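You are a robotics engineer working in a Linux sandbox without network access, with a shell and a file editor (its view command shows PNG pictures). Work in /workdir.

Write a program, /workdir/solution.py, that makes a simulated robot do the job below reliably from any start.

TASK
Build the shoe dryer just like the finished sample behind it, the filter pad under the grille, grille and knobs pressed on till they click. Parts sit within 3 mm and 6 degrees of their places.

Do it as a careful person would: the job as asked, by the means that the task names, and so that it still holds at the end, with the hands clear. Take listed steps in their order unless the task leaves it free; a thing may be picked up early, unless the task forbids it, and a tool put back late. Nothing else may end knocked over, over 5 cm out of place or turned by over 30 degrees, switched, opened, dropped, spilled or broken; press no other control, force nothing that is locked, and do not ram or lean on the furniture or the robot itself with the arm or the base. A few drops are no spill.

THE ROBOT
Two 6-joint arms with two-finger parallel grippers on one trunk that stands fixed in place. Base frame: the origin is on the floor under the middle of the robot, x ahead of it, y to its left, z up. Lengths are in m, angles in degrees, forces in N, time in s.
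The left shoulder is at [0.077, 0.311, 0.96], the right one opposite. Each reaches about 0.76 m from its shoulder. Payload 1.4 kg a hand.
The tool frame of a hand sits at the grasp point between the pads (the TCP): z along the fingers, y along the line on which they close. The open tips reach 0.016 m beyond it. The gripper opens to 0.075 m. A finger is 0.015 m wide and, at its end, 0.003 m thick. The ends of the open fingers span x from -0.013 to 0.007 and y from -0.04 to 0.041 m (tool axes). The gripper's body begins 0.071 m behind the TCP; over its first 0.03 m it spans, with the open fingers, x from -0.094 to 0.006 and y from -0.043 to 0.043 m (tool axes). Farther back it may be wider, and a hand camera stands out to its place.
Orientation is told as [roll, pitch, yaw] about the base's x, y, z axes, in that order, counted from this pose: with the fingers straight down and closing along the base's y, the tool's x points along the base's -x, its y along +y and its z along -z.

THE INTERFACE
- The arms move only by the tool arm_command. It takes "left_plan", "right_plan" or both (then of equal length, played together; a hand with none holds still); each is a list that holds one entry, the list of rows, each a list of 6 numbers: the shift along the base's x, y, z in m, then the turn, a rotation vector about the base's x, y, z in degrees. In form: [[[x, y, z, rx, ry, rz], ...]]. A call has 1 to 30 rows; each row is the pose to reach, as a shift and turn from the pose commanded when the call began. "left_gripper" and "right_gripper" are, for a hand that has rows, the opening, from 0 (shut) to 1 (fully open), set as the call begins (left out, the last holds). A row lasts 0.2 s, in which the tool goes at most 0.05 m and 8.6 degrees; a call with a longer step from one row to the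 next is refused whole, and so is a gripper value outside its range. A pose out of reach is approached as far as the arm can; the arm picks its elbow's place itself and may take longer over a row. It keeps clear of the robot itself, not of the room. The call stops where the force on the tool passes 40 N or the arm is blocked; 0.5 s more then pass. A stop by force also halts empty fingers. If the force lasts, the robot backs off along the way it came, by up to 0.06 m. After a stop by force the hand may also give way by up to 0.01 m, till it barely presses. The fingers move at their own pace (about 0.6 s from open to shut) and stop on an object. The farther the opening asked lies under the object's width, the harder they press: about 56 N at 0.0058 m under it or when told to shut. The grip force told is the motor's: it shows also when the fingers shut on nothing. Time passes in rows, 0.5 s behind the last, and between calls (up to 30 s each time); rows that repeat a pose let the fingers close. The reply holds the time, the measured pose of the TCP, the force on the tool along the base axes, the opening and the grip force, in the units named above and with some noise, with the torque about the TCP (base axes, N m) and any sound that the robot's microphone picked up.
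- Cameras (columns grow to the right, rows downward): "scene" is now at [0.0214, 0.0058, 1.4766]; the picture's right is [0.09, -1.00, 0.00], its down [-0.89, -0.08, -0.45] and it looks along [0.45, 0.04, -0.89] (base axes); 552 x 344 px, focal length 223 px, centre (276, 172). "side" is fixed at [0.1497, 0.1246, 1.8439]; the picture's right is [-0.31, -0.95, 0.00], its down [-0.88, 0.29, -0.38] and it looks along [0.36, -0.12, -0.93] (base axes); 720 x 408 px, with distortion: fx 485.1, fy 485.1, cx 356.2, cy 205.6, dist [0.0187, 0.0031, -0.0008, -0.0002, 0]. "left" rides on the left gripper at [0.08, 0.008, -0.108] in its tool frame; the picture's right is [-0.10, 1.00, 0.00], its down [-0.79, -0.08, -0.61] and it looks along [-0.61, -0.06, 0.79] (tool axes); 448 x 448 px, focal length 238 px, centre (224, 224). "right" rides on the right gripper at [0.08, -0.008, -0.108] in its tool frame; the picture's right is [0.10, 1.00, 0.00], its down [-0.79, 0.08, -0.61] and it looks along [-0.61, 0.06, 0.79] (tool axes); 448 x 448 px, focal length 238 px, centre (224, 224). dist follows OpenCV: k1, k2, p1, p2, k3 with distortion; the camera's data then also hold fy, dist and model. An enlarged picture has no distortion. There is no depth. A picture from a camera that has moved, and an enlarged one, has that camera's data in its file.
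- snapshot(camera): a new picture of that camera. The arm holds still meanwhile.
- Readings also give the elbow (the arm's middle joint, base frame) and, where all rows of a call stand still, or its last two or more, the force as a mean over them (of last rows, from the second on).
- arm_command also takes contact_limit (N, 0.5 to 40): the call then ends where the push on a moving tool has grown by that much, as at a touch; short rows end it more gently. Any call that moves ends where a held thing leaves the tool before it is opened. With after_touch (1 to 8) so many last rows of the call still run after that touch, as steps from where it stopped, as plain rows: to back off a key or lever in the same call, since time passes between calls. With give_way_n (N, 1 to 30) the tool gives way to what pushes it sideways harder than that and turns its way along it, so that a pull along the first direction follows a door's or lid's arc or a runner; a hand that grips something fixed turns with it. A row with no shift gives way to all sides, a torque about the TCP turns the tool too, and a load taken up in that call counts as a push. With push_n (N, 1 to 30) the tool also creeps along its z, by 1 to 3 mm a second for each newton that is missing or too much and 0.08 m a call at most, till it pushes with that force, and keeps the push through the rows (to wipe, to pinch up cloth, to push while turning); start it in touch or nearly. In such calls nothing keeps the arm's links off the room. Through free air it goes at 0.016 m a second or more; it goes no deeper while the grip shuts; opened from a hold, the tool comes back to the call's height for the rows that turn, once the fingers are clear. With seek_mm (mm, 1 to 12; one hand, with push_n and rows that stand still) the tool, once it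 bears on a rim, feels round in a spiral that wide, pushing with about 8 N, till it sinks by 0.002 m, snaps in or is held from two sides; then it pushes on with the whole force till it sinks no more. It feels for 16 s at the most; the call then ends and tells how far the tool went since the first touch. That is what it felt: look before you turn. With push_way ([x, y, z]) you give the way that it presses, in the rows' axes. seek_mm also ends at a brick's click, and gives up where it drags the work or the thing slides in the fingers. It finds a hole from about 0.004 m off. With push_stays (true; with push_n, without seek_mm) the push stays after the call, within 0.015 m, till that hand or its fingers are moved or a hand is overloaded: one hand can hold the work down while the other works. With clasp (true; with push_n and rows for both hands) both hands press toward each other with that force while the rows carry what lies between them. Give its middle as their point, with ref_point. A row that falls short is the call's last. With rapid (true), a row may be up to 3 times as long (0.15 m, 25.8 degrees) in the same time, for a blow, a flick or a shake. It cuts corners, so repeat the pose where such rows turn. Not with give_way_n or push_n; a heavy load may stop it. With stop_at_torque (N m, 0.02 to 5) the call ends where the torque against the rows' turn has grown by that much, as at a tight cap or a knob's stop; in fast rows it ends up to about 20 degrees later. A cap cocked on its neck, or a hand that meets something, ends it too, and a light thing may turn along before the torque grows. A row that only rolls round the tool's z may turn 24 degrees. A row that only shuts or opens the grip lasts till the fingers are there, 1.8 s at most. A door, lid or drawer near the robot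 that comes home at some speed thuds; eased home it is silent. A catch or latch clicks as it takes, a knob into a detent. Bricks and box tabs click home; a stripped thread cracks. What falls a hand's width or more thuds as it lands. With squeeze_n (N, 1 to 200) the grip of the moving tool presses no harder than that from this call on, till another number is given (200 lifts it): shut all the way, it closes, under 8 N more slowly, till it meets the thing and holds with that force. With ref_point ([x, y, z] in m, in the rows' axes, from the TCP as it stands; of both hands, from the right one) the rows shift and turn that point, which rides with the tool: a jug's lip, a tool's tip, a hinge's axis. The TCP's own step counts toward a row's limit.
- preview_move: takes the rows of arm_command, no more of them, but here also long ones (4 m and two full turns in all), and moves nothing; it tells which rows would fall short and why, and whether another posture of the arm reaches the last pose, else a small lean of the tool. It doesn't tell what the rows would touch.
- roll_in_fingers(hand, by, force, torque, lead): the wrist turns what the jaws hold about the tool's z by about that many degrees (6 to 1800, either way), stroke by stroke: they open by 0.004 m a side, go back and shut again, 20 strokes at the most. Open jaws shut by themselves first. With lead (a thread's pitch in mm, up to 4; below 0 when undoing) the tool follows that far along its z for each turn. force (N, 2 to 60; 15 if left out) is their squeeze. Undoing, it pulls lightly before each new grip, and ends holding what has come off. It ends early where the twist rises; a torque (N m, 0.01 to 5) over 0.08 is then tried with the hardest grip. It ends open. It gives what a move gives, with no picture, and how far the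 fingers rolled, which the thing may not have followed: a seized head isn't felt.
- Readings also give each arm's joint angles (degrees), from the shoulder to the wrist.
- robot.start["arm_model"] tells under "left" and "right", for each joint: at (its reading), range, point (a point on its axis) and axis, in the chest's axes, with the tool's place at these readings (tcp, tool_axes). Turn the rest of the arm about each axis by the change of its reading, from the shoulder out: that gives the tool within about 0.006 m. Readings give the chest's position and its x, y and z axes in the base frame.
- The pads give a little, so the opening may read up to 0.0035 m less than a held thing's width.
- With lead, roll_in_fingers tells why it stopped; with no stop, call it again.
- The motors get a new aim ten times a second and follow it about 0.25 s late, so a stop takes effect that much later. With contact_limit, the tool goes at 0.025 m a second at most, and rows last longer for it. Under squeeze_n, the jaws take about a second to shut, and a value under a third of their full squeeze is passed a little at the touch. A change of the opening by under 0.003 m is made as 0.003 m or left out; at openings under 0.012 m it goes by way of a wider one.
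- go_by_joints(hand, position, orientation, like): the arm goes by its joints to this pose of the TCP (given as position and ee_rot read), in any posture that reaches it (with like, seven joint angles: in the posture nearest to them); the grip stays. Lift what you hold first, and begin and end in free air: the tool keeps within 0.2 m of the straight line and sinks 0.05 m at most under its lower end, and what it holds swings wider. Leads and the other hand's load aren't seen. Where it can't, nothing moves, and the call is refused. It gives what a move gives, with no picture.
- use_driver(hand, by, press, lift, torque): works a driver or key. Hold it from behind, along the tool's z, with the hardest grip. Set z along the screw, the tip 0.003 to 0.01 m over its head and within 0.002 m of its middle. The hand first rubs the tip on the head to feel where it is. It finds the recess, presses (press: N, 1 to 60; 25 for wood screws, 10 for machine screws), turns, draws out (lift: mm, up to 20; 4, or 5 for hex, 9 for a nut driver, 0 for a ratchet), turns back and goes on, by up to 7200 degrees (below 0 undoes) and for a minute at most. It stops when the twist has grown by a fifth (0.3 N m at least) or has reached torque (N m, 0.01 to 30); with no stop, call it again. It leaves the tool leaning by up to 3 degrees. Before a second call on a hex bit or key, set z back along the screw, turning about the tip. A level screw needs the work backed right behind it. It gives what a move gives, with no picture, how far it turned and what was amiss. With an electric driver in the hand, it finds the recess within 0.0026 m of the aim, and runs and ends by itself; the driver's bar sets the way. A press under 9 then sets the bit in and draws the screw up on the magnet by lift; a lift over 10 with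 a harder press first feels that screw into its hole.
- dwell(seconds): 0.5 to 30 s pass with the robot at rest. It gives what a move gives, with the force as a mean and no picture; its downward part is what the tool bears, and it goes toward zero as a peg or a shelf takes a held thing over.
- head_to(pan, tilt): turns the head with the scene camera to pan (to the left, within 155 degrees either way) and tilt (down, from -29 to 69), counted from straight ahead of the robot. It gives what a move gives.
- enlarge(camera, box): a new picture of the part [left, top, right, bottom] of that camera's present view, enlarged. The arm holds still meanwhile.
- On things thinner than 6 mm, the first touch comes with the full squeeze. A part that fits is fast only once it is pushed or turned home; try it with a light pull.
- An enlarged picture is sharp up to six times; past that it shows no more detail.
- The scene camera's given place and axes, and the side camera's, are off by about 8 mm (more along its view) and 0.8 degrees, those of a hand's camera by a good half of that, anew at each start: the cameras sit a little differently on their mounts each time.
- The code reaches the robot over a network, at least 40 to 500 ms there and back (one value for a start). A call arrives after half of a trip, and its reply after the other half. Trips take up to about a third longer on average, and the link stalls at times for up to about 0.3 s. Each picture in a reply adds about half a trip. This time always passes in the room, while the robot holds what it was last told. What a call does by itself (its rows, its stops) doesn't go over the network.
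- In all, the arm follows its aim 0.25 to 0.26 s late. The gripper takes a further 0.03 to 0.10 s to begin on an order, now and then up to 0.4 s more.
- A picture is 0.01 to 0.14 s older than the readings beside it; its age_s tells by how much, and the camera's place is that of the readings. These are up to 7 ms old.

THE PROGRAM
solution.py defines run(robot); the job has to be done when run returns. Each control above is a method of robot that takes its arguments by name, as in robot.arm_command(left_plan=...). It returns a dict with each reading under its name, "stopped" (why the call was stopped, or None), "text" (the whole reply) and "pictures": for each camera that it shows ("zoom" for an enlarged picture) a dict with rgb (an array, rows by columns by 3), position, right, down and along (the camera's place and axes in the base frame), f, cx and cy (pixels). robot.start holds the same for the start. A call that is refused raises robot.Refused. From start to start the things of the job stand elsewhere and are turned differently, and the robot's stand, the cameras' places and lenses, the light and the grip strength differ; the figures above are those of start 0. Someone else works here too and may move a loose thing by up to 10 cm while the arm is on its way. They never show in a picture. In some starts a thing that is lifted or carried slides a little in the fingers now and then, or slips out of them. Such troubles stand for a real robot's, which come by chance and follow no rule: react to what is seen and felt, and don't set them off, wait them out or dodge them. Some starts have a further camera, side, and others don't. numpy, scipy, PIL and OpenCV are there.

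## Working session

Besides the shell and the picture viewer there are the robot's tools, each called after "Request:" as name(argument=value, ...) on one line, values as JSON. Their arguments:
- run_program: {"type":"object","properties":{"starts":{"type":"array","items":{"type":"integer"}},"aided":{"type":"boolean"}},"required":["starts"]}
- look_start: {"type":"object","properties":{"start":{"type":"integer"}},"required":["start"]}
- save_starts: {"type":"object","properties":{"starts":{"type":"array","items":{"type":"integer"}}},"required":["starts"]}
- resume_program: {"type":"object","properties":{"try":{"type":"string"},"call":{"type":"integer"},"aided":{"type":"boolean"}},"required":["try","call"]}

Start 0 reads:
t: 0.0
left_position: [0.2659, 0.4619, 0.9745]
left_ee_rot: [0.8, -0.2, 0.2]
left_ft_force: [0.5, 0.3, -0.4]
left_ft_torque: [0.05, -0.02, -0.03]
left_grip_width: 0.0751
left_grip_force: 0.2
left_joint angles: [-32.6, 5.1, 0.0, 100.6, 73.8, 90.6, -32.4]
left_elbow: [0.097, 0.3229, 1.2229]
right_position: [0.2598, -0.4666, 0.9733]
right_ee_rot: [-0.9, 0.1, -0.2]
right_ft_force: [-0.2, -0.9, 0.3]
right_ft_torque: [0.01, -0.04, 0.01]
right_grip_width: 0.0751
right_grip_force: 0.0
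right_joint angles: [-33.9, 4.7, 0.0, 101.3, 73.6, 90.8, -33.7]
right_elbow: [0.0939, -0.323, 1.223]
chest position: [-0.0001, 0.0, 0.96]
chest axes: [[1.0, 0.0, 0.0], [0.0, 1.0, 0.0], [0.0, 0.0, 1.0]]
head pan, tilt: [4.9, 63.2]
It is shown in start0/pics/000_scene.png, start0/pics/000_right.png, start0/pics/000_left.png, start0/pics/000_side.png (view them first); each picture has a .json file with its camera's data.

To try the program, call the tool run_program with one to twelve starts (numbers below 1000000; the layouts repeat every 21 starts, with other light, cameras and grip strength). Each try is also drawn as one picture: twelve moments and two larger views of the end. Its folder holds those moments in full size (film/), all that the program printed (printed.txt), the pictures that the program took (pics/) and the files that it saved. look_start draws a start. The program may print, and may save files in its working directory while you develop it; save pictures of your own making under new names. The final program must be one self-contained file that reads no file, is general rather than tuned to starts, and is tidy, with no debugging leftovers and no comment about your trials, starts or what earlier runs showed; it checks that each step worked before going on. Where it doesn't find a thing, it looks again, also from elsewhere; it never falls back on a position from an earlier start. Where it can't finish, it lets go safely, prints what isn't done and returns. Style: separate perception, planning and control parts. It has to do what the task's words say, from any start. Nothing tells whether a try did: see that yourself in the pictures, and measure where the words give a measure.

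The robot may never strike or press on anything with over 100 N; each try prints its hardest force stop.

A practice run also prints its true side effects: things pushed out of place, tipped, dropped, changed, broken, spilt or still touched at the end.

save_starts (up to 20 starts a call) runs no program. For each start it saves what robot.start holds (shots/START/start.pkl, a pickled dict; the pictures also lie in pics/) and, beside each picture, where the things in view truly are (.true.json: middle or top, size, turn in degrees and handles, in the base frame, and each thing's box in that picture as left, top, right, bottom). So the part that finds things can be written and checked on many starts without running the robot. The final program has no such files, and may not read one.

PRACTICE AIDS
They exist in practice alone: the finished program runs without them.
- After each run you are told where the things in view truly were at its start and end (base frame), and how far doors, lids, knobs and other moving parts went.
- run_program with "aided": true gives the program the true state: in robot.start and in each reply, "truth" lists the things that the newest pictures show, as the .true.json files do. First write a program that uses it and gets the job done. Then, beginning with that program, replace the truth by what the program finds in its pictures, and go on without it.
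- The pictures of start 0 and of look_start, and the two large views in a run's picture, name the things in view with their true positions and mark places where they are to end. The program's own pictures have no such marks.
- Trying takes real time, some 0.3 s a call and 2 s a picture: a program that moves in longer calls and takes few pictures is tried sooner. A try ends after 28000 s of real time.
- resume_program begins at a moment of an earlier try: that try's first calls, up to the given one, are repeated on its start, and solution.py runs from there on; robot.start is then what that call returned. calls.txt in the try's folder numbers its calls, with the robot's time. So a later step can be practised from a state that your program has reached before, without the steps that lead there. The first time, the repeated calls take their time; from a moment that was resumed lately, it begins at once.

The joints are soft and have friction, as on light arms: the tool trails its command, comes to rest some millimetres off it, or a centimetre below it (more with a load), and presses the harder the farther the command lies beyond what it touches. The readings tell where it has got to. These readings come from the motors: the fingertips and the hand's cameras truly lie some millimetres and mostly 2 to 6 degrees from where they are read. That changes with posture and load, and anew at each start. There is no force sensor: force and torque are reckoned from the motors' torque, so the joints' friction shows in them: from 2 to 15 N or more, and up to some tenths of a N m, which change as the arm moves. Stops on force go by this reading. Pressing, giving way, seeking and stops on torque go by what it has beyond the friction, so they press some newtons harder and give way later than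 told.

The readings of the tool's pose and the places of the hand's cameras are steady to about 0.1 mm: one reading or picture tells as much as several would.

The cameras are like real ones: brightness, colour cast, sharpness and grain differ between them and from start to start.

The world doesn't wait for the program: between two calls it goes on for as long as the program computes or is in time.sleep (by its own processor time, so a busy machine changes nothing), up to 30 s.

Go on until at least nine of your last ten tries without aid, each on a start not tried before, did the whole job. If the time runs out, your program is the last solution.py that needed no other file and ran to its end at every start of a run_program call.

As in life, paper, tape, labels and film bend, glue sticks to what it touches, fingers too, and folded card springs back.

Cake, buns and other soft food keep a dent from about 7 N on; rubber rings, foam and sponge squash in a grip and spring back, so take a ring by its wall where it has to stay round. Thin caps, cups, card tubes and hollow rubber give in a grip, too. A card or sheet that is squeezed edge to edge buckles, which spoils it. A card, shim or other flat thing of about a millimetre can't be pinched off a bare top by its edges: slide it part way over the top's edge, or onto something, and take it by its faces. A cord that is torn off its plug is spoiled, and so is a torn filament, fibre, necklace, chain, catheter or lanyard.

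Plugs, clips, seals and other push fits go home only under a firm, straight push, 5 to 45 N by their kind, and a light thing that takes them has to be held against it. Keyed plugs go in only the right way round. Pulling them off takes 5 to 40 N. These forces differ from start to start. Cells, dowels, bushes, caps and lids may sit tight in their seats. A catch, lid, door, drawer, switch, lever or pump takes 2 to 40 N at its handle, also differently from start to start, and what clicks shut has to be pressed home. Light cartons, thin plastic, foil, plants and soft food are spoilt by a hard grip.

```bash
cd /workdir; ls -laR . | head -50; cat start0/pics/*.json | head -100; nproc; free -g
```

```text
.:
total 16
drwxr-xr-x  4 agent agent 4096 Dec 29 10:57 .
drwxr-xr-x 22 root  root  4096 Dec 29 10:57 ..
drwxr-xr-x  2 agent agent 4096 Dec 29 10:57 pics
drwxr-xr-x  3 agent agent 4096 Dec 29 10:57 start0

./pics:
total 8
drwxr-xr-x 2 agent agent 4096 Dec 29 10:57 .
drwxr-xr-x 4 agent agent 4096 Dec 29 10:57 ..

./start0:
total 12
drwxr-xr-x 3 agent agent 4096 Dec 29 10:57 .
drwxr-xr-x 4 agent agent 4096 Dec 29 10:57 ..
drwxr-xr-x 2 agent agent 4096 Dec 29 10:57 pics

./start0/pics:
total 1368
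drwxr-xr-x 2 agent agent   4096 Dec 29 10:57 .
drwxr-xr-x 3 agent agent   4096 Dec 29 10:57 ..
-rw-r--r-- 1 agent agent    198 Jan  1  1970 000_left.json
-rw-r--r-- 1 agent agent 261429 Jan  1  1970 000_left.png
-rw-r--r-- 1 agent agent    196 Jan  1  1970 000_right.json
-rw-r--r-- 1 agent agent 331430 Jan  1  1970 000_right.png
-rw-r--r-- 1 agent agent    197 Jan  1  1970 000_scene.json
-rw-r--r-- 1 agent agent 319728 Jan  1  1970 000_scene.png
-rw-r--r-- 1 agent agent    274 Jan  1  1970 000_side.json
-rw-r--r-- 1 agent agent 456478 Jan  1  1970 000_side.png
{"position": [0.1861, 0.4666, 1.0816], "right": [0.0933, 0.9955, 0.0156], "down": [0.7859, -0.0833, 0.6127], "along": [0.6113, -0.0447, -0.7902], "f": 238.5, "cx": 224.0, "cy": 224.0, "age_s": 0.03}{"position": [0.1805, -0.473, 1.0818], "right": [-0.094, 0.9955, -0.015], "down": [0.7884, 0.0835, 0.6096], "along": [0.6081, 0.0455, -0.7925], "f": 238.5, "cx": 224.0, "cy": 224.0, "age_s": 0.05}{"position": [0.0214, 0.0058, 1.4766], "right": [0.0856, -0.9963, 0.0], "down": [-0.8894, -0.0764, -0.4506], "along": [0.449, 0.0386, -0.8927], "f": 222.6, "cx": 276.0, "cy": 172.0, "age_s": 0.036}{"position": [0.1497, 0.1246, 1.8439], "right": [-0.3119, -0.9501, 0.0], "down": [-0.8789, 0.2885, -0.38], "along": [0.361, -0.1185, -0.925], "f": 485.1, "cx": 356.2, "cy": 205.6, "fy": 485.1, "dist": [0.0187, 0.0031, -0.0008, -0.0002, 0], "model": "radial", "age_s": 0.048}2
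               total        used        free      shared  buff/cache   available
Mem:               3           0           3           0           0           3
Swap:              0           0           0
```

View /workdir/start0/pics/000_scene.png

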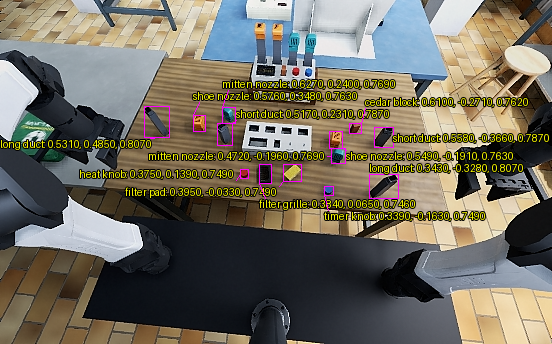

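View /workdir/start0/pics/000_side.png

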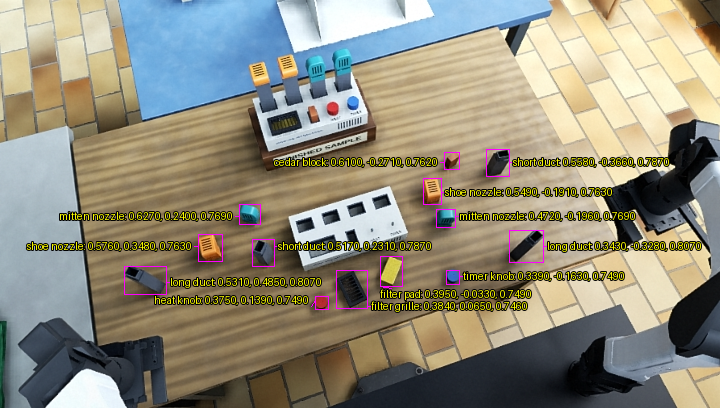

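View /workdir/start0/pics/000_left.png

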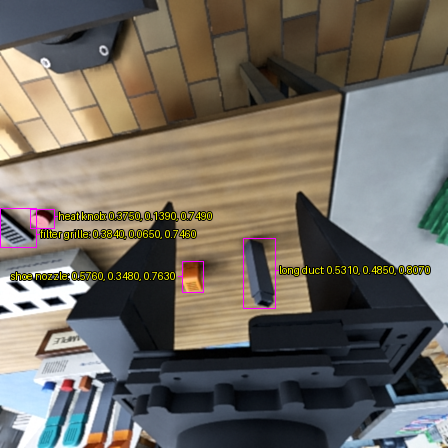

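View /workdir/start0/pics/000_right.png

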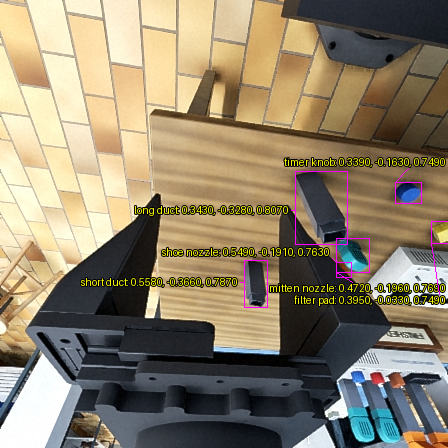

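Request:
save_starts(starts=[0,1,2,3,4,5,6,7,8,9,10,11,12,13,14,15,16,17,18,19])

```text
shots/0: start.pkl, pics/000_scene.true.json, pics/000_right.true.json, pics/000_left.true.json, pics/000_side.true.json
shots/1: start.pkl, pics/000_scene.true.json, pics/000_right.true.json, pics/000_left.true.json, pics/000_side.true.json
shots/2: start.pkl, pics/000_scene.true.json, pics/000_right.true.json, pics/000_left.true.json, pics/000_side.true.json
shots/3: start.pkl, pics/000_scene.true.json, pics/000_right.true.json, pics/000_left.true.json, pics/000_side.true.json
shots/4: start.pkl, pics/000_scene.true.json, pics/000_right.true.json, pics/000_left.true.json, pics/000_side.true.json
shots/5: start.pkl, pics/000_scene.true.json, pics/000_right.true.json, pics/000_left.true.json, pics/000_side.true.json
shots/6: start.pkl, pics/000_scene.true.json, pics/000_right.true.json, pics/000_left.true.json, pics/000_side.true.json
shots/7: start.pkl, pics/000_scene.true.json, pics/000_right.true.json, pics/000_left.true.json, pics/000_side.true.json
shots/8: start.pkl, pics/000_scene.true.json, pics/000_right.true.json, pics/000_left.true.json, pics/000_side.true.json
shots/9: start.pkl, pics/000_scene.true.json, pics/000_right.true.json, pics/000_left.true.json, pics/000_side.true.json
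shots/10: start.pkl, pics/000_scene.true.json, pics/000_right.true.json, pics/000_left.true.json, pics/000_side.true.json
shots/11: start.pkl, pics/000_scene.true.json, pics/000_right.true.json, pics/000_left.true.json, pics/000_side.true.json
shots/12: start.pkl, pics/000_scene.true.json, pics/000_right.true.json, pics/000_left.true.json, pics/000_side.true.json
shots/13: start.pkl, pics/000_scene.true.json, pics/000_right.true.json, pics/000_left.true.json, pics/000_side.true.json
shots/14: start.pkl, pics/000_scene.true.json, pics/000_right.true.json, pics/000_left.true.json, pics/000_side.true.json
shots/15: start.pkl, pics/000_scene.true.json, pics/000_right.true.json, pics/000_left.true.json, pics/000_side.true.json
shots/16: start.pkl, pics/000_scene.true.json, pics/000_right.true.json, pics/000_left.true.json, pics/000_side.true.json
shots/17: start.pkl, pics/000_scene.true.json, pics/000_right.true.json, pics/000_left.true.json, pics/000_side.true.json
shots/18: start.pkl, pics/000_scene.true.json, pics/000_right.true.json, pics/000_left.true.json, pics/000_side.true.json
shots/19: start.pkl, pics/000_scene.true.json, pics/000_right.true.json, pics/000_left.true.json, pics/000_side.true.json
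```

Request:
look_start(start=1)

```text
t: 0.0
left_position: [0.2982, 0.4022, 0.9702]
left_ee_rot: [0.6, 0.0, 0.3]
left_ft_force: [0.3, -0.1, -0.2]
left_ft_torque: [0.03, -0.01, -0.01]
left_grip_width: 0.0751
left_grip_force: 0.1
left_joint angles: [-19.7, 6.0, 0.0, 100.6, 73.3, 90.5, -19.4]
left_elbow: [0.1049, 0.316, 1.2228]
right_position: [0.3516, -0.3196, 0.9751]
right_ee_rot: [0.1, -0.3, 0.4]
right_ft_force: [-0.3, 0.0, 0.0]
right_ft_torque: [0.0, -0.02, -0.01]
right_grip_width: 0.0751
right_grip_force: 0.0
right_joint angles: [-3.4, 13.7, 0.0, 90.2, 75.8, 89.8, -3.7]
right_elbow: [0.142, -0.3049, 1.216]
chest position: [0.0, 0.0001, 0.9599]
chest axes: [[1.0, 0.0, 0.0], [0.0, 1.0, 0.0], [0.0, 0.0, 1.0]]
head pan, tilt: [-23.2, 62.0]
pictures: runs/002_start1/pics/000_scene.png, runs/002_start1/pics/000_right.png, runs/002_start1/pics/000_left.png, runs/002_start1/pics/000_side.png
```

```bash
cd /workdir; cat shots/0/pics/000_side.true.json; echo; ls shots/0 shots/0/pics; python3 -c "
import pickle
d=pickle.load(open('shots/0/start.pkl','rb'))
for k,v in d.items():
    if k!='pictures': print(k,':',v)
print({k:list(v.keys()) for k,v in d['pictures'].items()})
"; python3 -V; pip list 2>/dev/null
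```

```text
{"time_s": 0.0, "things": [{"name": "long duct", "centre": [0.531, 0.485, 0.807], "size": [0.032, 0.024, 0.134], "yaw": 52.0, "tilt": 0, "foot_top_z": [0.74, 0.874], "box": [124, 266, 166, 294]}, {"name": "long duct", "centre": [0.343, -0.328, 0.807], "size": [0.032, 0.024, 0.134], "yaw": -67.0, "tilt": 0, "foot_top_z": [0.74, 0.874], "box": [509, 230, 543, 262]}, {"name": "short duct", "centre": [0.517, 0.231, 0.787], "size": [0.032, 0.024, 0.094], "yaw": -39.0, "tilt": 0, "foot_top_z": [0.74, 0.834], "box": [252, 239, 274, 266]}, {"name": "short duct", "centre": [0.558, -0.366, 0.787], "size": [0.032, 0.024, 0.094], "yaw": 82.0, "tilt": 0, "foot_top_z": [0.74, 0.834], "box": [486, 149, 509, 176]}, {"name": "shoe nozzle", "centre": [0.549, -0.191, 0.763], "size": [0.034, 0.047, 0.046], "yaw": 82.0, "tilt": 0, "foot_top_z": [0.74, 0.786], "box": [423, 178, 441, 204]}, {"name": "shoe nozzle", "centre": [0.576, 0.348, 0.763], "size": [0.034, 0.047, 0.046], "yaw": 89.0, "tilt": 0, "foot_top_z": [0.74, 0.786], "box": [198, 234, 222, 261]}, {"name": "mitten nozzle", "centre": [0.627, 0.24, 0.769], "size": [0.042, 0.026, 0.058], "yaw": 59.0, "tilt": 0, "foot_top_z": [0.74, 0.798], "box": [239, 204, 260, 224]}, {"name": "mitten nozzle", "centre": [0.472, -0.196, 0.769], "size": [0.042, 0.026, 0.058], "yaw": 73.0, "tilt": 0, "foot_top_z": [0.74, 0.798], "box": [436, 209, 455, 227]}, {"name": "filter pad", "centre": [0.395, -0.033, 0.749], "size": [0.06, 0.032, 0.018], "yaw": -42.0, "tilt": 0, "foot_top_z": [0.74, 0.758], "box": [380, 256, 402, 286]}, {"name": "cedar block", "centre": [0.61, -0.271, 0.762], "size": [0.016, 0.028, 0.045], "yaw": 17.0, "tilt": 0, "foot_top_z": [0.74, 0.785], "box": [444, 152, 459, 169]}, {"name": "filter grille", "centre": [0.384, 0.065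, 0.746], "size": [0.072, 0.044, 0.012], "yaw": -172.0, "tilt": 0, "foot_top_z": [0.74, 0.752], "box": [336, 270, 367, 308]}, {"name": "heat knob", "centre": [0.375, 0.139, 0.749], "size": [0.028, 0.028, 0.018], "yaw": -58.0, "tilt": 0, "foot_top_z": [0.74, 0.758], "box": [315, 296, 328, 309]}, {"name": "timer knob", "centre": [0.339, -0.163, 0.749], "size": [0.028, 0.028, 0.018], "yaw": -98.0, "tilt": 0, "foot_top_z": [0.74, 0.758], "box": [446, 270, 459, 284]}]}
shots/0:
pics
start.pkl

shots/0/pics:
000_left.json
000_left.png
000_left.true.json
000_right.json
000_right.png
000_right.true.json
000_scene.json
000_scene.png
000_scene.true.json
000_side.json
000_side.png
000_side.true.json
stopped : None
text : t: 0.0
left_position: [0.2659, 0.4619, 0.9745]
left_ee_rot: [0.8, -0.2, 0.2]
left_ft_force: [0.5, 0.3, -0.4]
left_ft_torque: [0.05, -0.02, -0.03]
left_grip_width: 0.0751
left_grip_force: 0.2
left_joint angles: [-32.6, 5.1, 0.0, 100.6, 73.8, 90.6, -32.4]
left_elbow: [0.097, 0.3229, 1.2229]
right_position: [0.2598, -0.4666, 0.9733]
right_ee_rot: [-0.9, 0.1, -0.2]
right_ft_force: [-0.2, -0.9, 0.3]
right_ft_torque: [0.01, -0.04, 0.01]
right_grip_width: 0.0751
right_grip_force: 0.0
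right_joint angles: [-33.9, 4.7, 0.0, 101.3, 73.6, 90.8, -33.7]
right_elbow: [0.0939, -0.323, 1.223]
chest position: [-0.0001, 0.0, 0.96]
chest axes: [[1.0, 0.0, 0.0], [0.0, 1.0, 0.0], [0.0, 0.0, 1.0]]
head pan, tilt: [4.9, 63.2]
t : 0.0
left_position : [0.2659, 0.4619, 0.9745]
left_ee_rot : [0.8, -0.2, 0.2]
left_ft_force : [0.5, 0.3, -0.4]
left_ft_torque : [0.05, -0.02, -0.03]
left_grip_width : 0.0751
left_grip_force : 0.2
left_joint angles : [-32.6, 5.1, 0.0, 100.6, 73.8, 90.6, -32.4]
left_elbow : [0.097, 0.3229, 1.2229]
right_position : [0.2598, -0.4666, 0.9733]
right_ee_rot : [-0.9, 0.1, -0.2]
right_ft_force : [-0.2, -0.9, 0.3]
right_ft_torque : [0.01, -0.04, 0.01]
right_grip_width : 0.0751
right_grip_force : 0.0
right_joint angles : [-33.9, 4.7, 0.0, 101.3, 73.6, 90.8, -33.7]
right_elbow : [0.0939, -0.323, 1.223]
chest position : [-0.0001, 0.0, 0.96]
chest axes : [[1.0, 0.0, 0.0], [0.0, 1.0, 0.0], [0.0, 0.0, 1.0]]
head pan, tilt : [4.9, 63.2]
arm_model : {'left': {'at': [-32.62, 5.09, 0.0, 100.57, 73.75, 90.63, -32.39], 'range': [[-148.0, 173.0], [-88.0, 118.0], [0.0, 0.0], [2.0, 175.0], [-88.0, 88.0], [2.0, 178.0], [-118.0, 118.0]], 'point': [[0.06, 0.3, -0.0409], [0.0769, 0.3108, 0.0], [0.0769, 0.3108, 0.0], [0.0966, 0.3234, 0.263], [0.3089, 0.4593, 0.2546], [0.3428, 0.481, 0.181], [0.3096, 0.4602, 0.1453]], 'axis': [[0.0, 0.0, -1.0], [-0.5391, 0.8423, 0.0], [0.0, 0.0, 0.0], [-0.5391, 0.8423, 0.0], [-0.5391, 0.8423, 0.0], [0.8422, 0.539, 0.0101], [-0.0026, -0.0148, 0.9999]], 'slides': [False, False, False, False, False, False, False], 'tcp': [0.266, 0.462, 0.0142], 'tool_axes': [[-1.0, -0.004, -0.0026], [-0.004, 0.9999, 0.0148], [0.0026, 0.0148, -0.9999]]}, 'right': {'at': [-33.9, 4.67, 0.0, 101.28, 73.62, 90.82, -33.68], 'range': [[-148.0, 173.0], [-88.0, 118.0],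 [0.0, 0.0], [2.0, 175.0], [-88.0, 88.0], [2.0, 178.0], [-118.0, 118.0]], 'point': [[0.06, -0.3, -0.0409], [0.0766, -0.3111, 0.0], [0.0766, -0.3111, 0.0], [0.0944, -0.3231, 0.2631], [0.3036, -0.4637, 0.2535], [0.3369, -0.4861, 0.1798], [0.3041, -0.4646, 0.1442]], 'axis': [[0.0, 0.0, 1.0], [0.5578, 0.83, 0.0], [0.0, 0.0, 0.0], [0.5578, 0.83, 0.0], [0.5578, 0.83, 0.0], [-0.83, 0.5578, -0.0077], [-0.0016, -0.0161, -0.9999]], 'slides': [False, False, False, False, False, False, False], 'tcp': [0.2598, -0.4666, 0.0133], 'tool_axes': [[-1.0, 0.004, 0.0015], [0.0039, 0.9999, -0.0161], [-0.0016, -0.0161, -0.9999]]}}
{'scene': ['position', 'right', 'down', 'along', 'f', 'cx', 'cy', 'age_s', 'rgb'], 'right': ['position', 'right', 'down', 'along', 'f', 'cx', 'cy', 'age_s', 'rgb'], 'left': ['position', 'right', 'down', 'along', 'f', 'cx', 'cy', 'age_s', 'rgb'], 'side': ['position', 'right', 'down', 'along', 'f', 'cx', 'cy', 'fy', 'dist', 'model', 'age_s', 'rgb']}
Python 3.13.15
```

View /workdir/runs/002_start1/pics/000_side.png

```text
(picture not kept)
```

```bash
mkdir -p /workdir/dev /workdir/v; cd /workdir; cat > dev/common.py <<'EOF'
import json,glob,pickle,numpy as np,cv2
def truth(s):
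    seen={}
    for f in glob.glob(f'/workdir/shots/{s}/pics/*.true.json'):
        for t in json.load(open(f))['things']:
            seen[(t['name'],tuple(t.get('centre',t.get('top',[]))))]=t
    return list(seen.values())
def start(s): return pickle.load(open(f'/workdir/shots/{s}/start.pkl','rb'))
def save(p,rgb): cv2.imwrite(p,np.ascontiguousarray(rgb[...,::-1]) if rgb.ndim==3 else rgb)
def montage(ims,cols,size=None):
    if size: ims=[cv2.resize(i,size,interpolation=cv2.INTER_AREA if i.shape[1]>size[0] else cv2.INTER_CUBIC) for i in ims]
    h=max(i.shape[0] for i in ims);w=max(i.shape[1] for i in ims)
    rows=(len(ims)+cols-1)//cols
    M=np.zeros((rows*h,cols*w,3),np.uint8)
    for k,i in enumerate(ims): M[k//cols*h:k//cols*h+i.shape[0],k%cols*w:k%cols*w+i.shape[1]]=i
    return M
EOF
cat > dev/layouts.py <<'EOF'
from common import *
ims=[];sc=[]
col={'cedar block':(150,80,30),'filter grille':(0,0,0),'filter pad':(220,200,0),'heat knob':(255,0,0),'timer knob':(0,0,255),'long duct':(60,60,60),'short duct':(150,150,150),'mitten nozzle':(0,170,170),'shoe nozzle':(255,140,0),'dryer base':(0,160,0)}
for s in range(20):
    im=np.full((260,400,3),255,np.uint8)
    P=lambda x,y:(int(200-y*240),int(240-x*240))
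    T=truth(s)
    n=0
    for t in T:
        if t['name'] not in col: continue
        n+=1
        c=t['centre'];a=np.radians(t['yaw']);sx,sy=t['size'][:2]
        pts=[P(c[0]+np.cos(a)*u*sx/2-np.sin(a)*v*sy/2,c[1]+np.sin(a)*u*sx/2+np.cos(a)*v*sy/2) for u,v in((1,1),(1,-1),(-1,-1),(-1,1))]
        cv2.fillPoly(im,[np.array(pts)],col[t['name']])
        if t['tilt']: print(s,t)
    for y in(.3,-.3): cv2.circle(im,P(.06,y),4,(0,0,0),-1); cv2.circle(im,P(.06,y),int(.6*240),(200,200,200),1)
    cv2.putText(im,f'{s} n={n}',(5,15),0,.5,(0,0,0));cv2.rectangle(im,(0,0),(399,259),(0,0,0))
    ims.append(im)
    st=start(s); sc.append(st['pictures']['scene']['rgb']); print(s,list(st['pictures']),st['pictures']['scene']['rgb'].shape,st['pictures']['scene']['position'],st['pictures']['left']['rgb'].shape, st['pictures'].get('side',{}).get('position'))
save('/workdir/v/layouts.png',montage(ims,4))
save('/workdir/v/scenes.png',montage(sc[:12],3))
EOF
cd dev; python3 layouts.py
```

```text
0 ['scene', 'right', 'left', 'side'] (344, 552, 3) [0.0214 0.0058 1.4766] (448, 448, 3) [0.1497 0.1246 1.8439]
1 ['scene', 'right', 'left', 'side'] (344, 552, 3) [ 0.0177 -0.0273  1.4781] (448, 448, 3) [ 0.6164 -0.0714  1.8708]
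2 ['scene', 'right', 'left', 'side'] (344, 552, 3) [ 0.0283 -0.0091  1.4835] (448, 448, 3) [0.2114 0.141  1.7892]
3 ['scene', 'right', 'left', 'side'] (344, 552, 3) [0.0233 0.0545 1.5008] (448, 448, 3) [0.3663 0.1133 1.7855]
4 ['scene', 'right', 'left', 'side'] (344, 552, 3) [2.9400e-02 1.0000e-03 1.4841e+00] (448, 448, 3) [ 0.1624 -0.232   1.8152]
5 ['scene', 'right', 'left', 'side'] (344, 552, 3) [ 0.0317 -0.0088  1.4872] (448, 448, 3) [ 0.1558 -0.4599  2.1359]
6 ['scene', 'right', 'left', 'side'] (344, 552, 3) [ 0.0287 -0.0031  1.4834] (448, 448, 3) [0.2425 0.1576 1.8665]
7 ['scene', 'right', 'left', 'side'] (344, 552, 3) [ 0.0285 -0.0269  1.4882] (448, 448, 3) [-0.0038 -0.0686  2.1609]
8 ['scene', 'right', 'left', 'side'] (344, 552, 3) [ 0.0251 -0.0189  1.4821] (448, 448, 3) [ 0.7315 -0.1627  1.7368]
9 ['scene', 'right', 'left', 'side'] (344, 552, 3) [0.0289 0.0061 1.4838] (448, 448, 3) [0.2353 0.1728 1.8117]
10 ['scene', 'right', 'left', 'side'] (344, 552, 3) [2.7300e-02 1.0000e-03 1.4819e+00] (448, 448, 3) [ 0.444  -0.1729  2.1479]
11 ['scene', 'right', 'left', 'side'] (344, 552, 3) [ 0.0321 -0.0032  1.4872] (448, 448, 3) [ 0.5921 -0.0233  1.8679]
12 ['scene', 'right', 'left', 'side'] (344, 552, 3) [ 0.0317 -0.0102  1.4872] (448, 448, 3) [ 0.3682 -0.0719  1.8941]
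13 ['scene', 'right', 'left', 'side'] (344, 552, 3) [ 0.0296 -0.0211  1.4875] (448, 448, 3) [ 0.5655 -0.2913  1.7751]
14 ['scene', 'right', 'left', 'side'] (344, 552, 3) [ 0.027  -0.0076  1.482 ] (448, 448, 3) [6.1580e-01 1.3000e-03 1.8868e+00]
15 ['scene', 'right', 'left', 'side'] (344, 552, 3) [ 0.0339 -0.0152  1.4909] (448, 448, 3) [ 0.5496 -0.0268  1.8755]
16 ['scene', 'right', 'left', 'side'] (344, 552, 3) [ 0.0212 -0.0145  1.4776] (448, 448, 3) [ 0.1754 -0.2443  1.8395]
17 ['scene', 'right', 'left', 'side'] (344, 552, 3) [0.037  0.0063 1.4933] (448, 448, 3) [0.2598 0.1512 1.8542]
18 ['scene', 'right', 'left', 'side'] (344, 552, 3) [ 0.0257 -0.0213  1.4834] (448, 448, 3) [0.2581 0.0928 1.8595]
19 ['scene', 'right', 'left', 'side'] (344, 552, 3) [0.0384 0.0056 1.4954] (448, 448, 3) [ 0.3892 -0.0739  1.8831]
```

View /workdir/v/layouts.png

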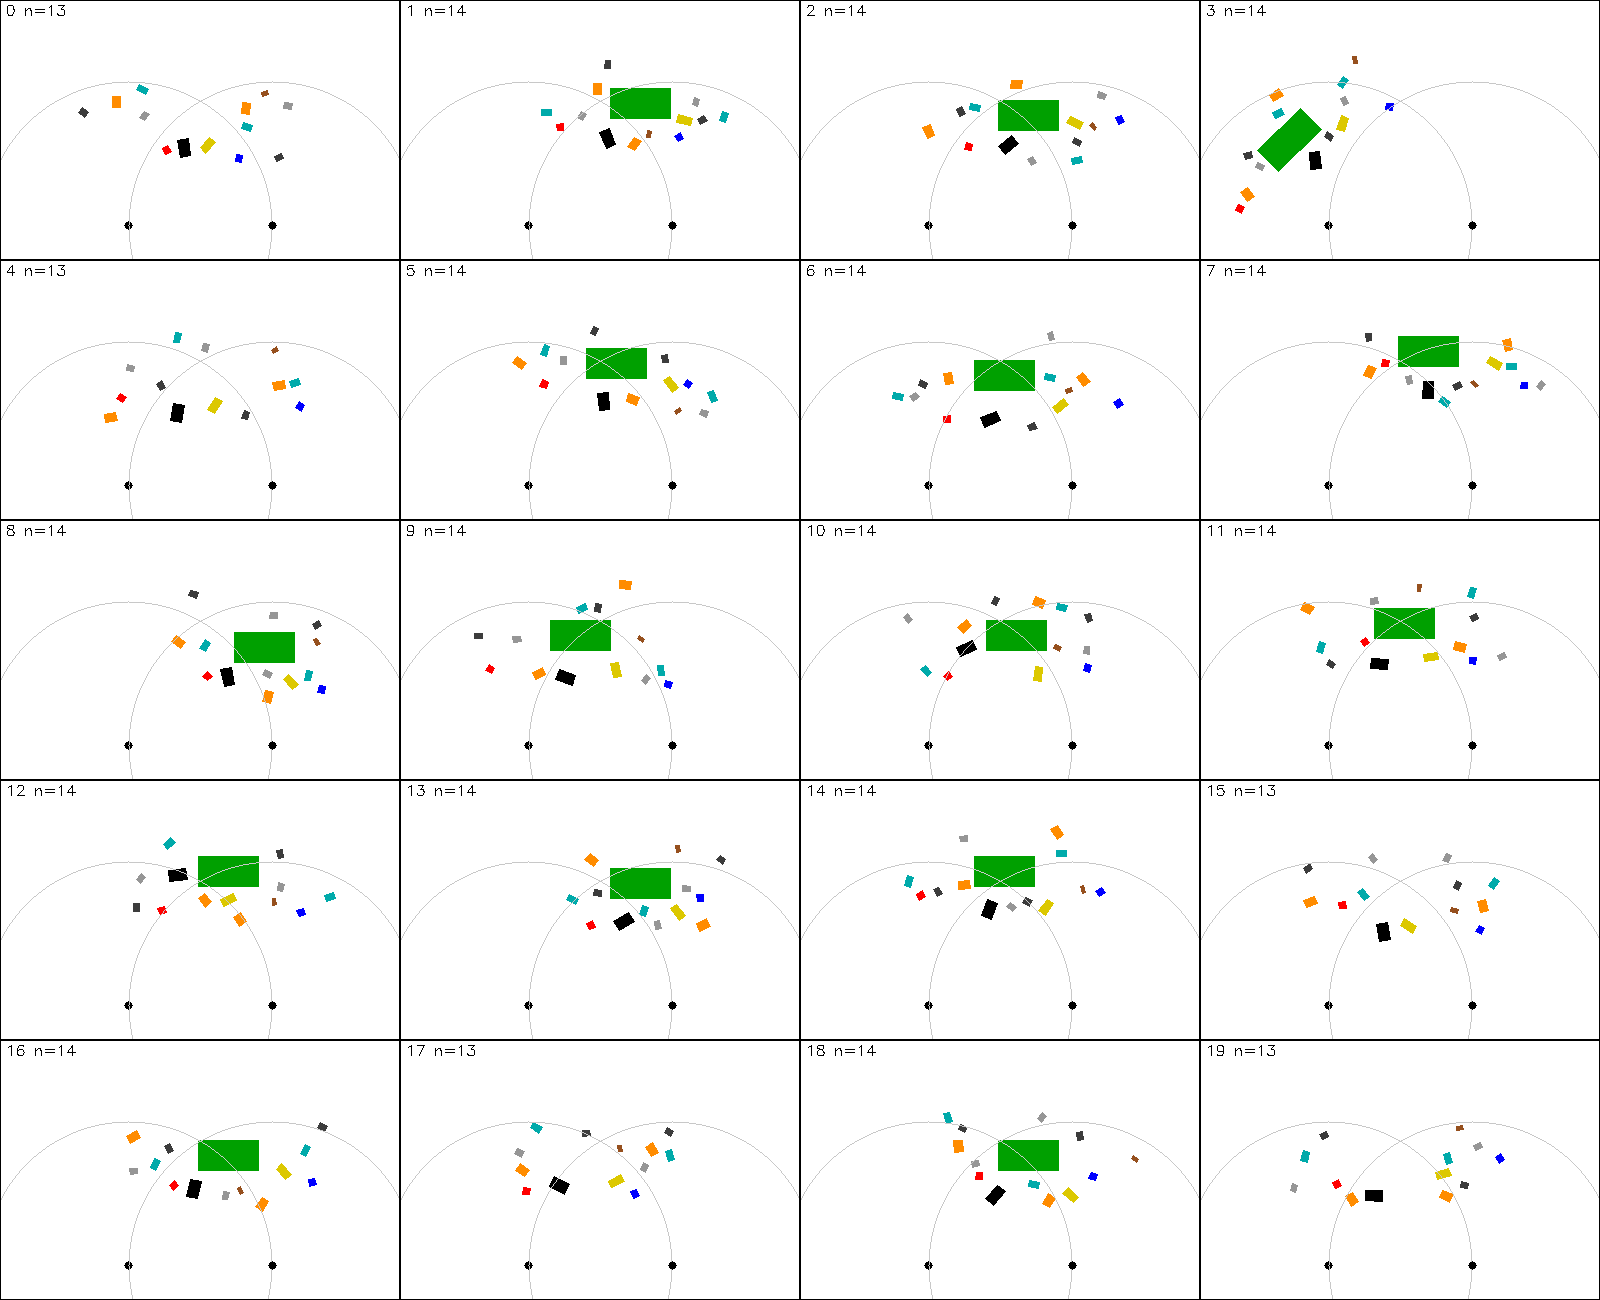

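View /workdir/v/scenes.png

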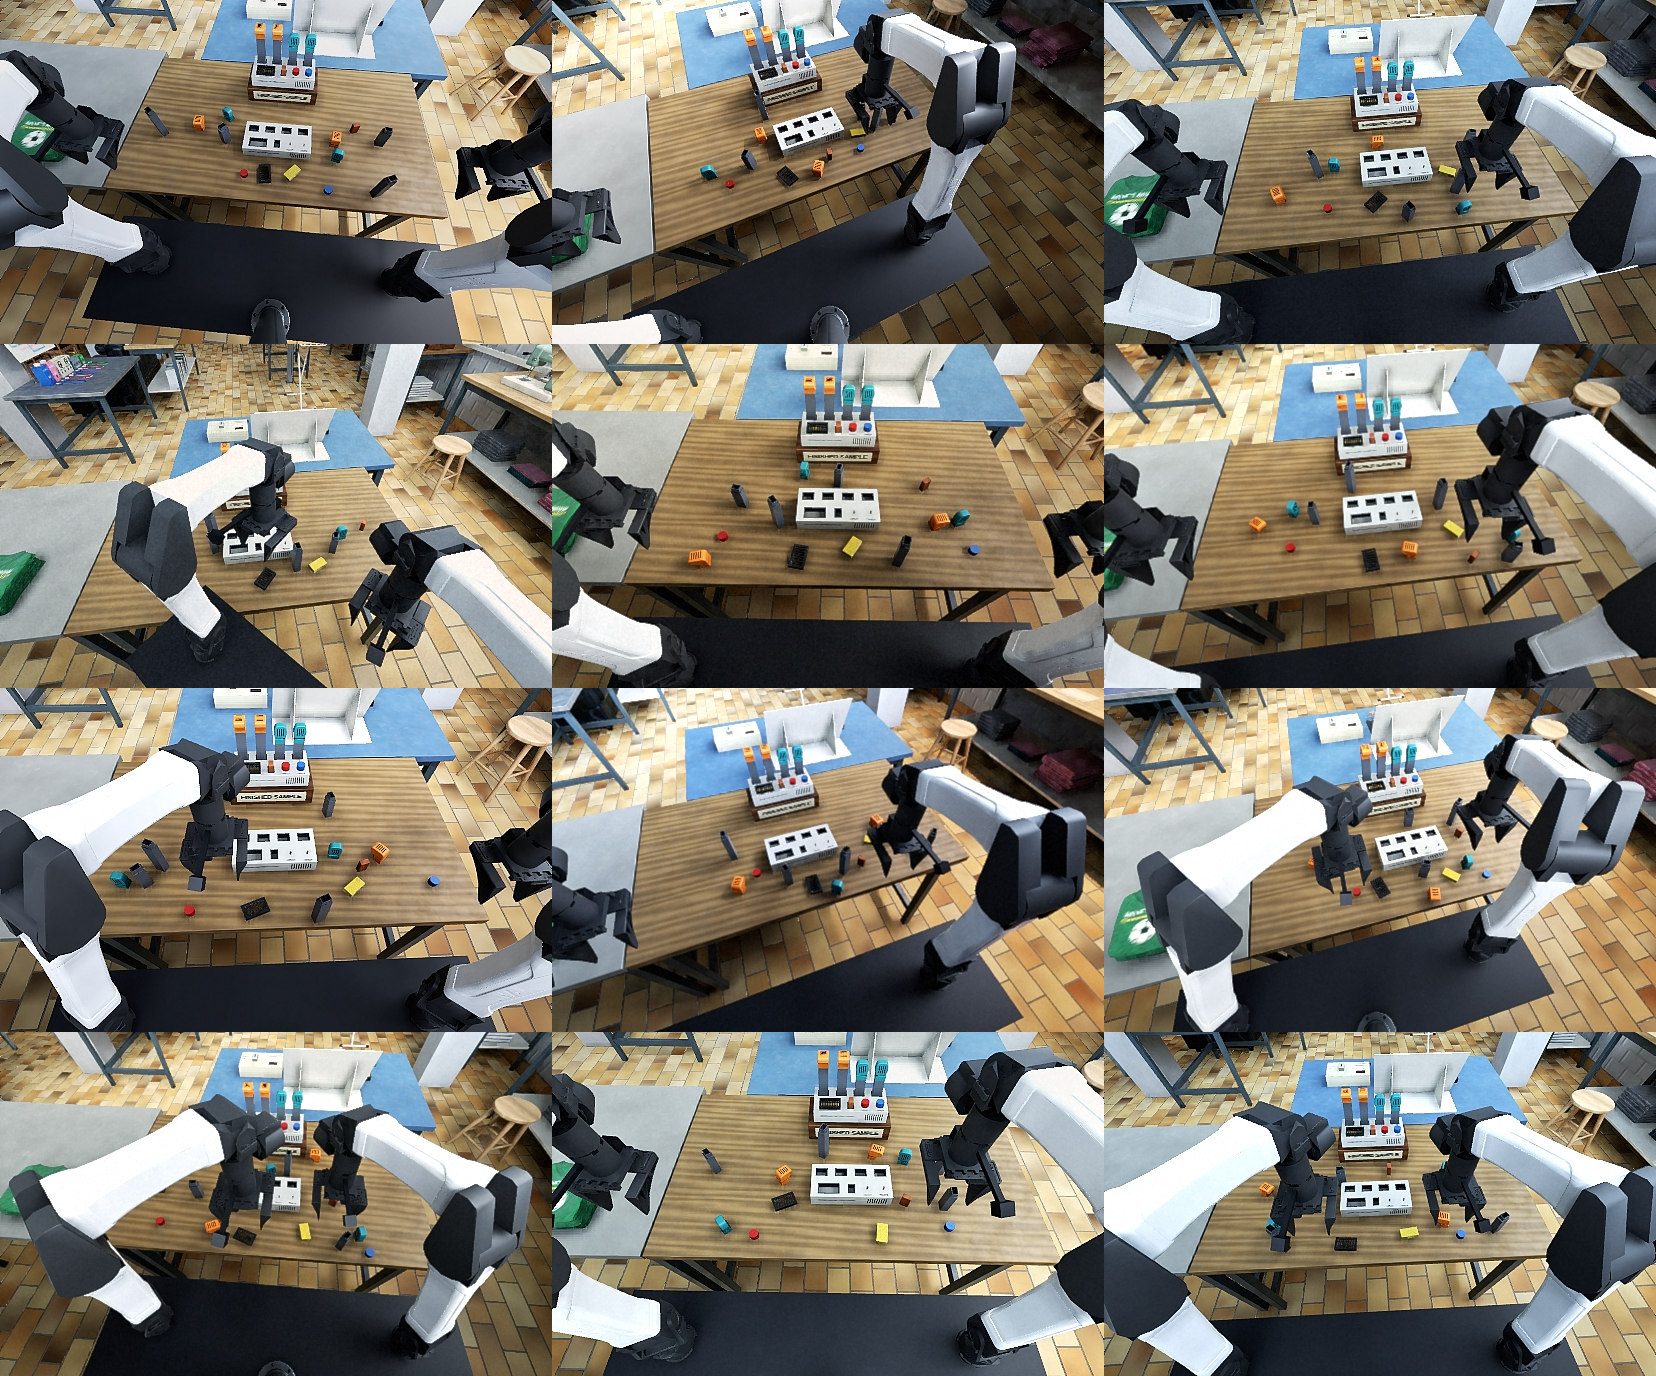

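```bash
cd /workdir; cat > solution.py <<'EOF'
import numpy as np, time
def run(robot):
    print(robot.start.keys())
    def z(cam,cx,cy,w,h=None):
        h=h or w
        r=robot.enlarge(camera=cam,box=[cx-w/2,cy-h/2,cx+w/2,cy+h/2])
        p=r['pictures']['zoom']
        print(cam,cx,cy,w,h,{k:(v if k!='rgb' else v.shape) for k,v in p.items()})
        print(r['text'][:300], list(r['pictures']), r.get('t'))
    z('scene',284,55,92,80)
    z('scene',278,138,92,58)
    z('side',312,105,140,130)
    z('side',348,228,130,100)
    z('side',230,240,90,80)
    z('side',460,190,110,100)
    z('side',360,285,110,70)
    z('scene',276,150,276,172)
    print([m for m in dir(robot) if not m.startswith('_')])
EOF
```

```text
(no output)
```

Request:
run_program(starts=[0], aided=true)

```text
start 0: the program ran to its end; ended at 3 s after 8 calls; force stops 0; side effects: none; picture: runs/003_start0/film.png
truly, at the start (base frame, m): long duct middle [0.531, 0.485, 0.807], turned 52.0 degrees; long duct middle [0.343, -0.328, 0.807], turned -67.0 degrees; short duct middle [0.517, 0.231, 0.787], turned -39.0 degrees; short duct middle [0.558, -0.366, 0.787], turned 82.0 degrees; shoe nozzle middle [0.549, -0.191, 0.763], turned 82.0 degrees; shoe nozzle middle [0.576, 0.348, 0.763], turned 89.0 degrees; mitten nozzle middle [0.627, 0.24, 0.769], turned 59.0 degrees; mitten nozzle middle [0.472, -0.196, 0.769], turned 73.0 degrees; filter pad middle [0.395, -0.033, 0.749], turned -42.0 degrees; cedar block middle [0.61, -0.271, 0.762], turned 17.0 degrees; filter grille middle [0.384, 0.065, 0.746], turned -172.0 degrees; heat knob middle [0.375, 0.139, 0.749], turned -58.0 degrees; timer knob middle [0.339, -0.163, 0.749], turned -98.0 degrees
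truly, at the end (base frame, m): long duct middle [0.531, 0.485, 0.807], turned 52.0 degrees; long duct middle [0.343, -0.328, 0.807], turned -67.0 degrees; short duct middle [0.517, 0.231, 0.787], turned -39.0 degrees; short duct middle [0.558, -0.366, 0.787], turned 82.0 degrees; shoe nozzle middle [0.549, -0.191, 0.763], turned 82.0 degrees; shoe nozzle middle [0.576, 0.348, 0.763], turned 89.0 degrees; mitten nozzle middle [0.627, 0.24, 0.769], turned 59.0 degrees; mitten nozzle middle [0.472, -0.196, 0.769], turned 73.0 degrees; filter pad middle [0.395, -0.033, 0.749], turned -42.0 degrees; cedar block middle [0.61, -0.271, 0.762], turned 17.0 degrees; filter grille middle [0.384, 0.065, 0.746], turned -172.0 degrees; heat knob middle [0.375, 0.139, 0.749], turned -58.0 degrees; timer knob middle [0.339, -0.163, 0.749], turned -98.0 degrees
41.6, 'cy': 675.1, 'age_s': 0.025, 'rgb': (344, 552, 3)}
4.30 times; it has an f, cx and cy of its own ['zoom'] None
scene 278 138 92 58 {'position': array([0.0214, 0.0058, 1.4766]), 'right': array([ 0.0856, -0.9963,  0.    ]), 'down': array([-0.8894, -0.0764, -0.4506]), 'along': array([ 0.449 ,  0.0386, -0.8927]), 'f': 1320.3, 'cx': 264.1, 'cy': 373.7, 'age_s': 0.024, 'rgb': (344, 552, 3)}
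5.93 times; it has an f, cx and cy of its own ['zoom'] None
side 312 105 140 130 {'position': array([0.1497, 0.1246, 1.8439]), 'right': array([-0.3119, -0.9501,  0.    ]), 'down': array([-0.8789,  0.2885, -0.38  ]), 'along': array([ 0.361 , -0.1185, -0.925 ]), 'f': 1539.6, 'cx': 499.9, 'cy': 524.0, 'age_s': 0.072, 'rgb': (411, 720, 3)}
3.17 times; it has an f, cx and cy of its own ['zoom'] None
side 348 228 130 100 {'position': array([0.1497, 0.1246, 1.8439]), 'right': array([-0.3119, -0.9501,  0.    ]), 'down': array([-0.8789,  0.2885, -0.38  ]), 'along': array([ 0.361 , -0.1185, -0.925 ]), 'f': 1995.3, 'cx': 393.5, 'cy': 113.4, 'age_s': 0.071, 'rgb': (411, 720, 3)}
4.11 times; it has an f, cx and cy of its own ['zoom'] None
side 230 240 90 80 {'position': array([0.1497, 0.1246, 1.8439]), 'right': array([-0.3119, -0.9501,  0.    ]), 'down': array([-0.8789,  0.2885, -0.38  ]), 'along': array([ 0.361 , -0.1185, -0.925 ]), 'f': 2497.7, 'cx': 1008.3, 'cy': 28.5, 'age_s': 0.09, 'rgb': (411, 720, 3)}
5.15 times; it has an f, cx and cy of its own ['zoom'] None
side 460 190 110 100 {'position': array([0.1497, 0.1246, 1.8439]), 'right': array([-0.3119, -0.9501,  0.    ]), 'down': array([-0.8789,  0.2885, -0.38  ]), 'along': array([ 0.361 , -0.1185, -0.925 ]), 'f': 1998.6, 'cx': -67.1, 'cy': 269.7, 'age_s': 0.089, 'rgb': (411, 720, 3)}
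4.12 times; it has an f, cx and cy of its own ['zoom'] None
side 360 285 110 70 {'position': array([0.1497, 0.1246, 1.8439]), 'right': array([-0.3119, -0.9501,  0.    ]), 'down': array([-0.8789,  0.2885, -0.38  ]), 'along': array([ 0.361 , -0.1185, -0.925 ]), 'f': 2854.1, 'cx': 337.4, 'cy': -261.4, 'age_s': 0.098, 'rgb': (411, 720, 3)}
5.88 times; it has an f, cx and cy of its own ['zoom'] None
scene 276 150 276 172 {'position': array([0.0214, 0.0058, 1.4766]), 'right': array([ 0.0856, -0.9963,  0.    ]), 'down': array([-0.8894, -0.0764, -0.4506]), 'along': array([ 0.449 ,  0.0386, -0.8927]), 'f': 445.2, 'cx': 276.0, 'cy': 216.0, 'age_s': 0.029, 'rgb': (344, 552, 3)}
2.00 times; it has an f, cx and cy of its own ['zoom'] None
['Refused', 'start']
```

```bash
cd /workdir; ls -R runs/003_start0; cat runs/003_start0/calls.txt; head -c 1500 runs/003_start0/printed.txt; cd dev; python3 -c "
from common import *
fs=sorted(glob.glob('/workdir/runs/003_start0/pics/*zoom*.png'))
ims=[cv2.imread(f)[...,::-1] for f in fs]
save('/workdir/v/a.png',montage(ims[:4],2,(900,540)))
save('/workdir/v/b.png',montage(ims[4:],2,(900,540)))
"
```

```text
runs/003_start0:
calls.txt
film
film.png
pics
printed.txt
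solution.py

runs/003_start0/film:
00_0s.png
01_0s.png
02_0s.png
03_0s.png
04_0s.png
05_0s.png
06_3s.png
07_3s.png
08_3s.png
09_3s.png
10_3s.png
11_3s.png

runs/003_start0/pics:
000_left.json
000_left.png
000_right.json
000_right.png
000_scene.json
000_scene.png
000_side.json
000_side.png
001_zoom.json
001_zoom.png
002_zoom.json
002_zoom.png
003_zoom.json
003_zoom.png
004_zoom.json
004_zoom.png
005_zoom.json
005_zoom.png
006_zoom.json
006_zoom.png
007_zoom.json
007_zoom.png
008_zoom.json
008_zoom.png
1 0.2 s enlarge
2 0.6 s enlarge
3 1.2 s enlarge
4 1.6 s enlarge
5 2.0 s enlarge
6 2.4 s enlarge
7 2.8 s enlarge
8 3.2 s enlarge
dict_keys(['stopped', 'text', 't', 'left_position', 'left_ee_rot', 'left_ft_force', 'left_ft_torque', 'left_grip_width', 'left_grip_force', 'left_joint angles', 'left_elbow', 'right_position', 'right_ee_rot', 'right_ft_force', 'right_ft_torque', 'right_grip_width', 'right_grip_force', 'right_joint angles', 'right_elbow', 'chest position', 'chest axes', 'head pan, tilt', 'truth', 'pictures', 'arm_model'])
scene 284 55 92 80 {'position': array([0.0214, 0.0058, 1.4766]), 'right': array([ 0.0856, -0.9963,  0.    ]), 'down': array([-0.8894, -0.0764, -0.4506]), 'along': array([ 0.449 ,  0.0386, -0.8927]), 'f': 957.2, 'cx': 241.6, 'cy': 675.1, 'age_s': 0.025, 'rgb': (344, 552, 3)}
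4.30 times; it has an f, cx and cy of its own ['zoom'] None
scene 278 138 92 58 {'position': array([0.0214, 0.0058, 1.4766]), 'right': array([ 0.0856, -0.9963,  0.    ]), 'down': array([-0.8894, -0.0764, -0.4506]), 'along': array([ 0.449 ,  0.0386, -0.8927]), 'f': 1320.3, 'cx': 264.1, 'cy': 373.7, 'age_s': 0.024, 'rgb': (344, 552, 3)}
5.93 times; it has an f, cx and cy of its own ['zoom'] None
side 312 105 140 130 {'position': array([0.1497, 0.1246, 1.8439]), 'right': array([-0.3119, -0.9501,  0.    ]), 'down': array([-0.8789,  0.2885, -0.38  ]), 'along': array([ 0.361 , -0.1185, -0.925 ]), 'f': 1539.6, 'cx': 499.9, 'cy': 524.0, 'age_s': 0.072, 'rgb': (411, 720, 3)}
3.17 times; it has an f, cx and cy of its own ['zoom'] None
side 348 228 130 100 {'position': array([0.1497, 0.1246, 1.8439]), 'right': array(
```

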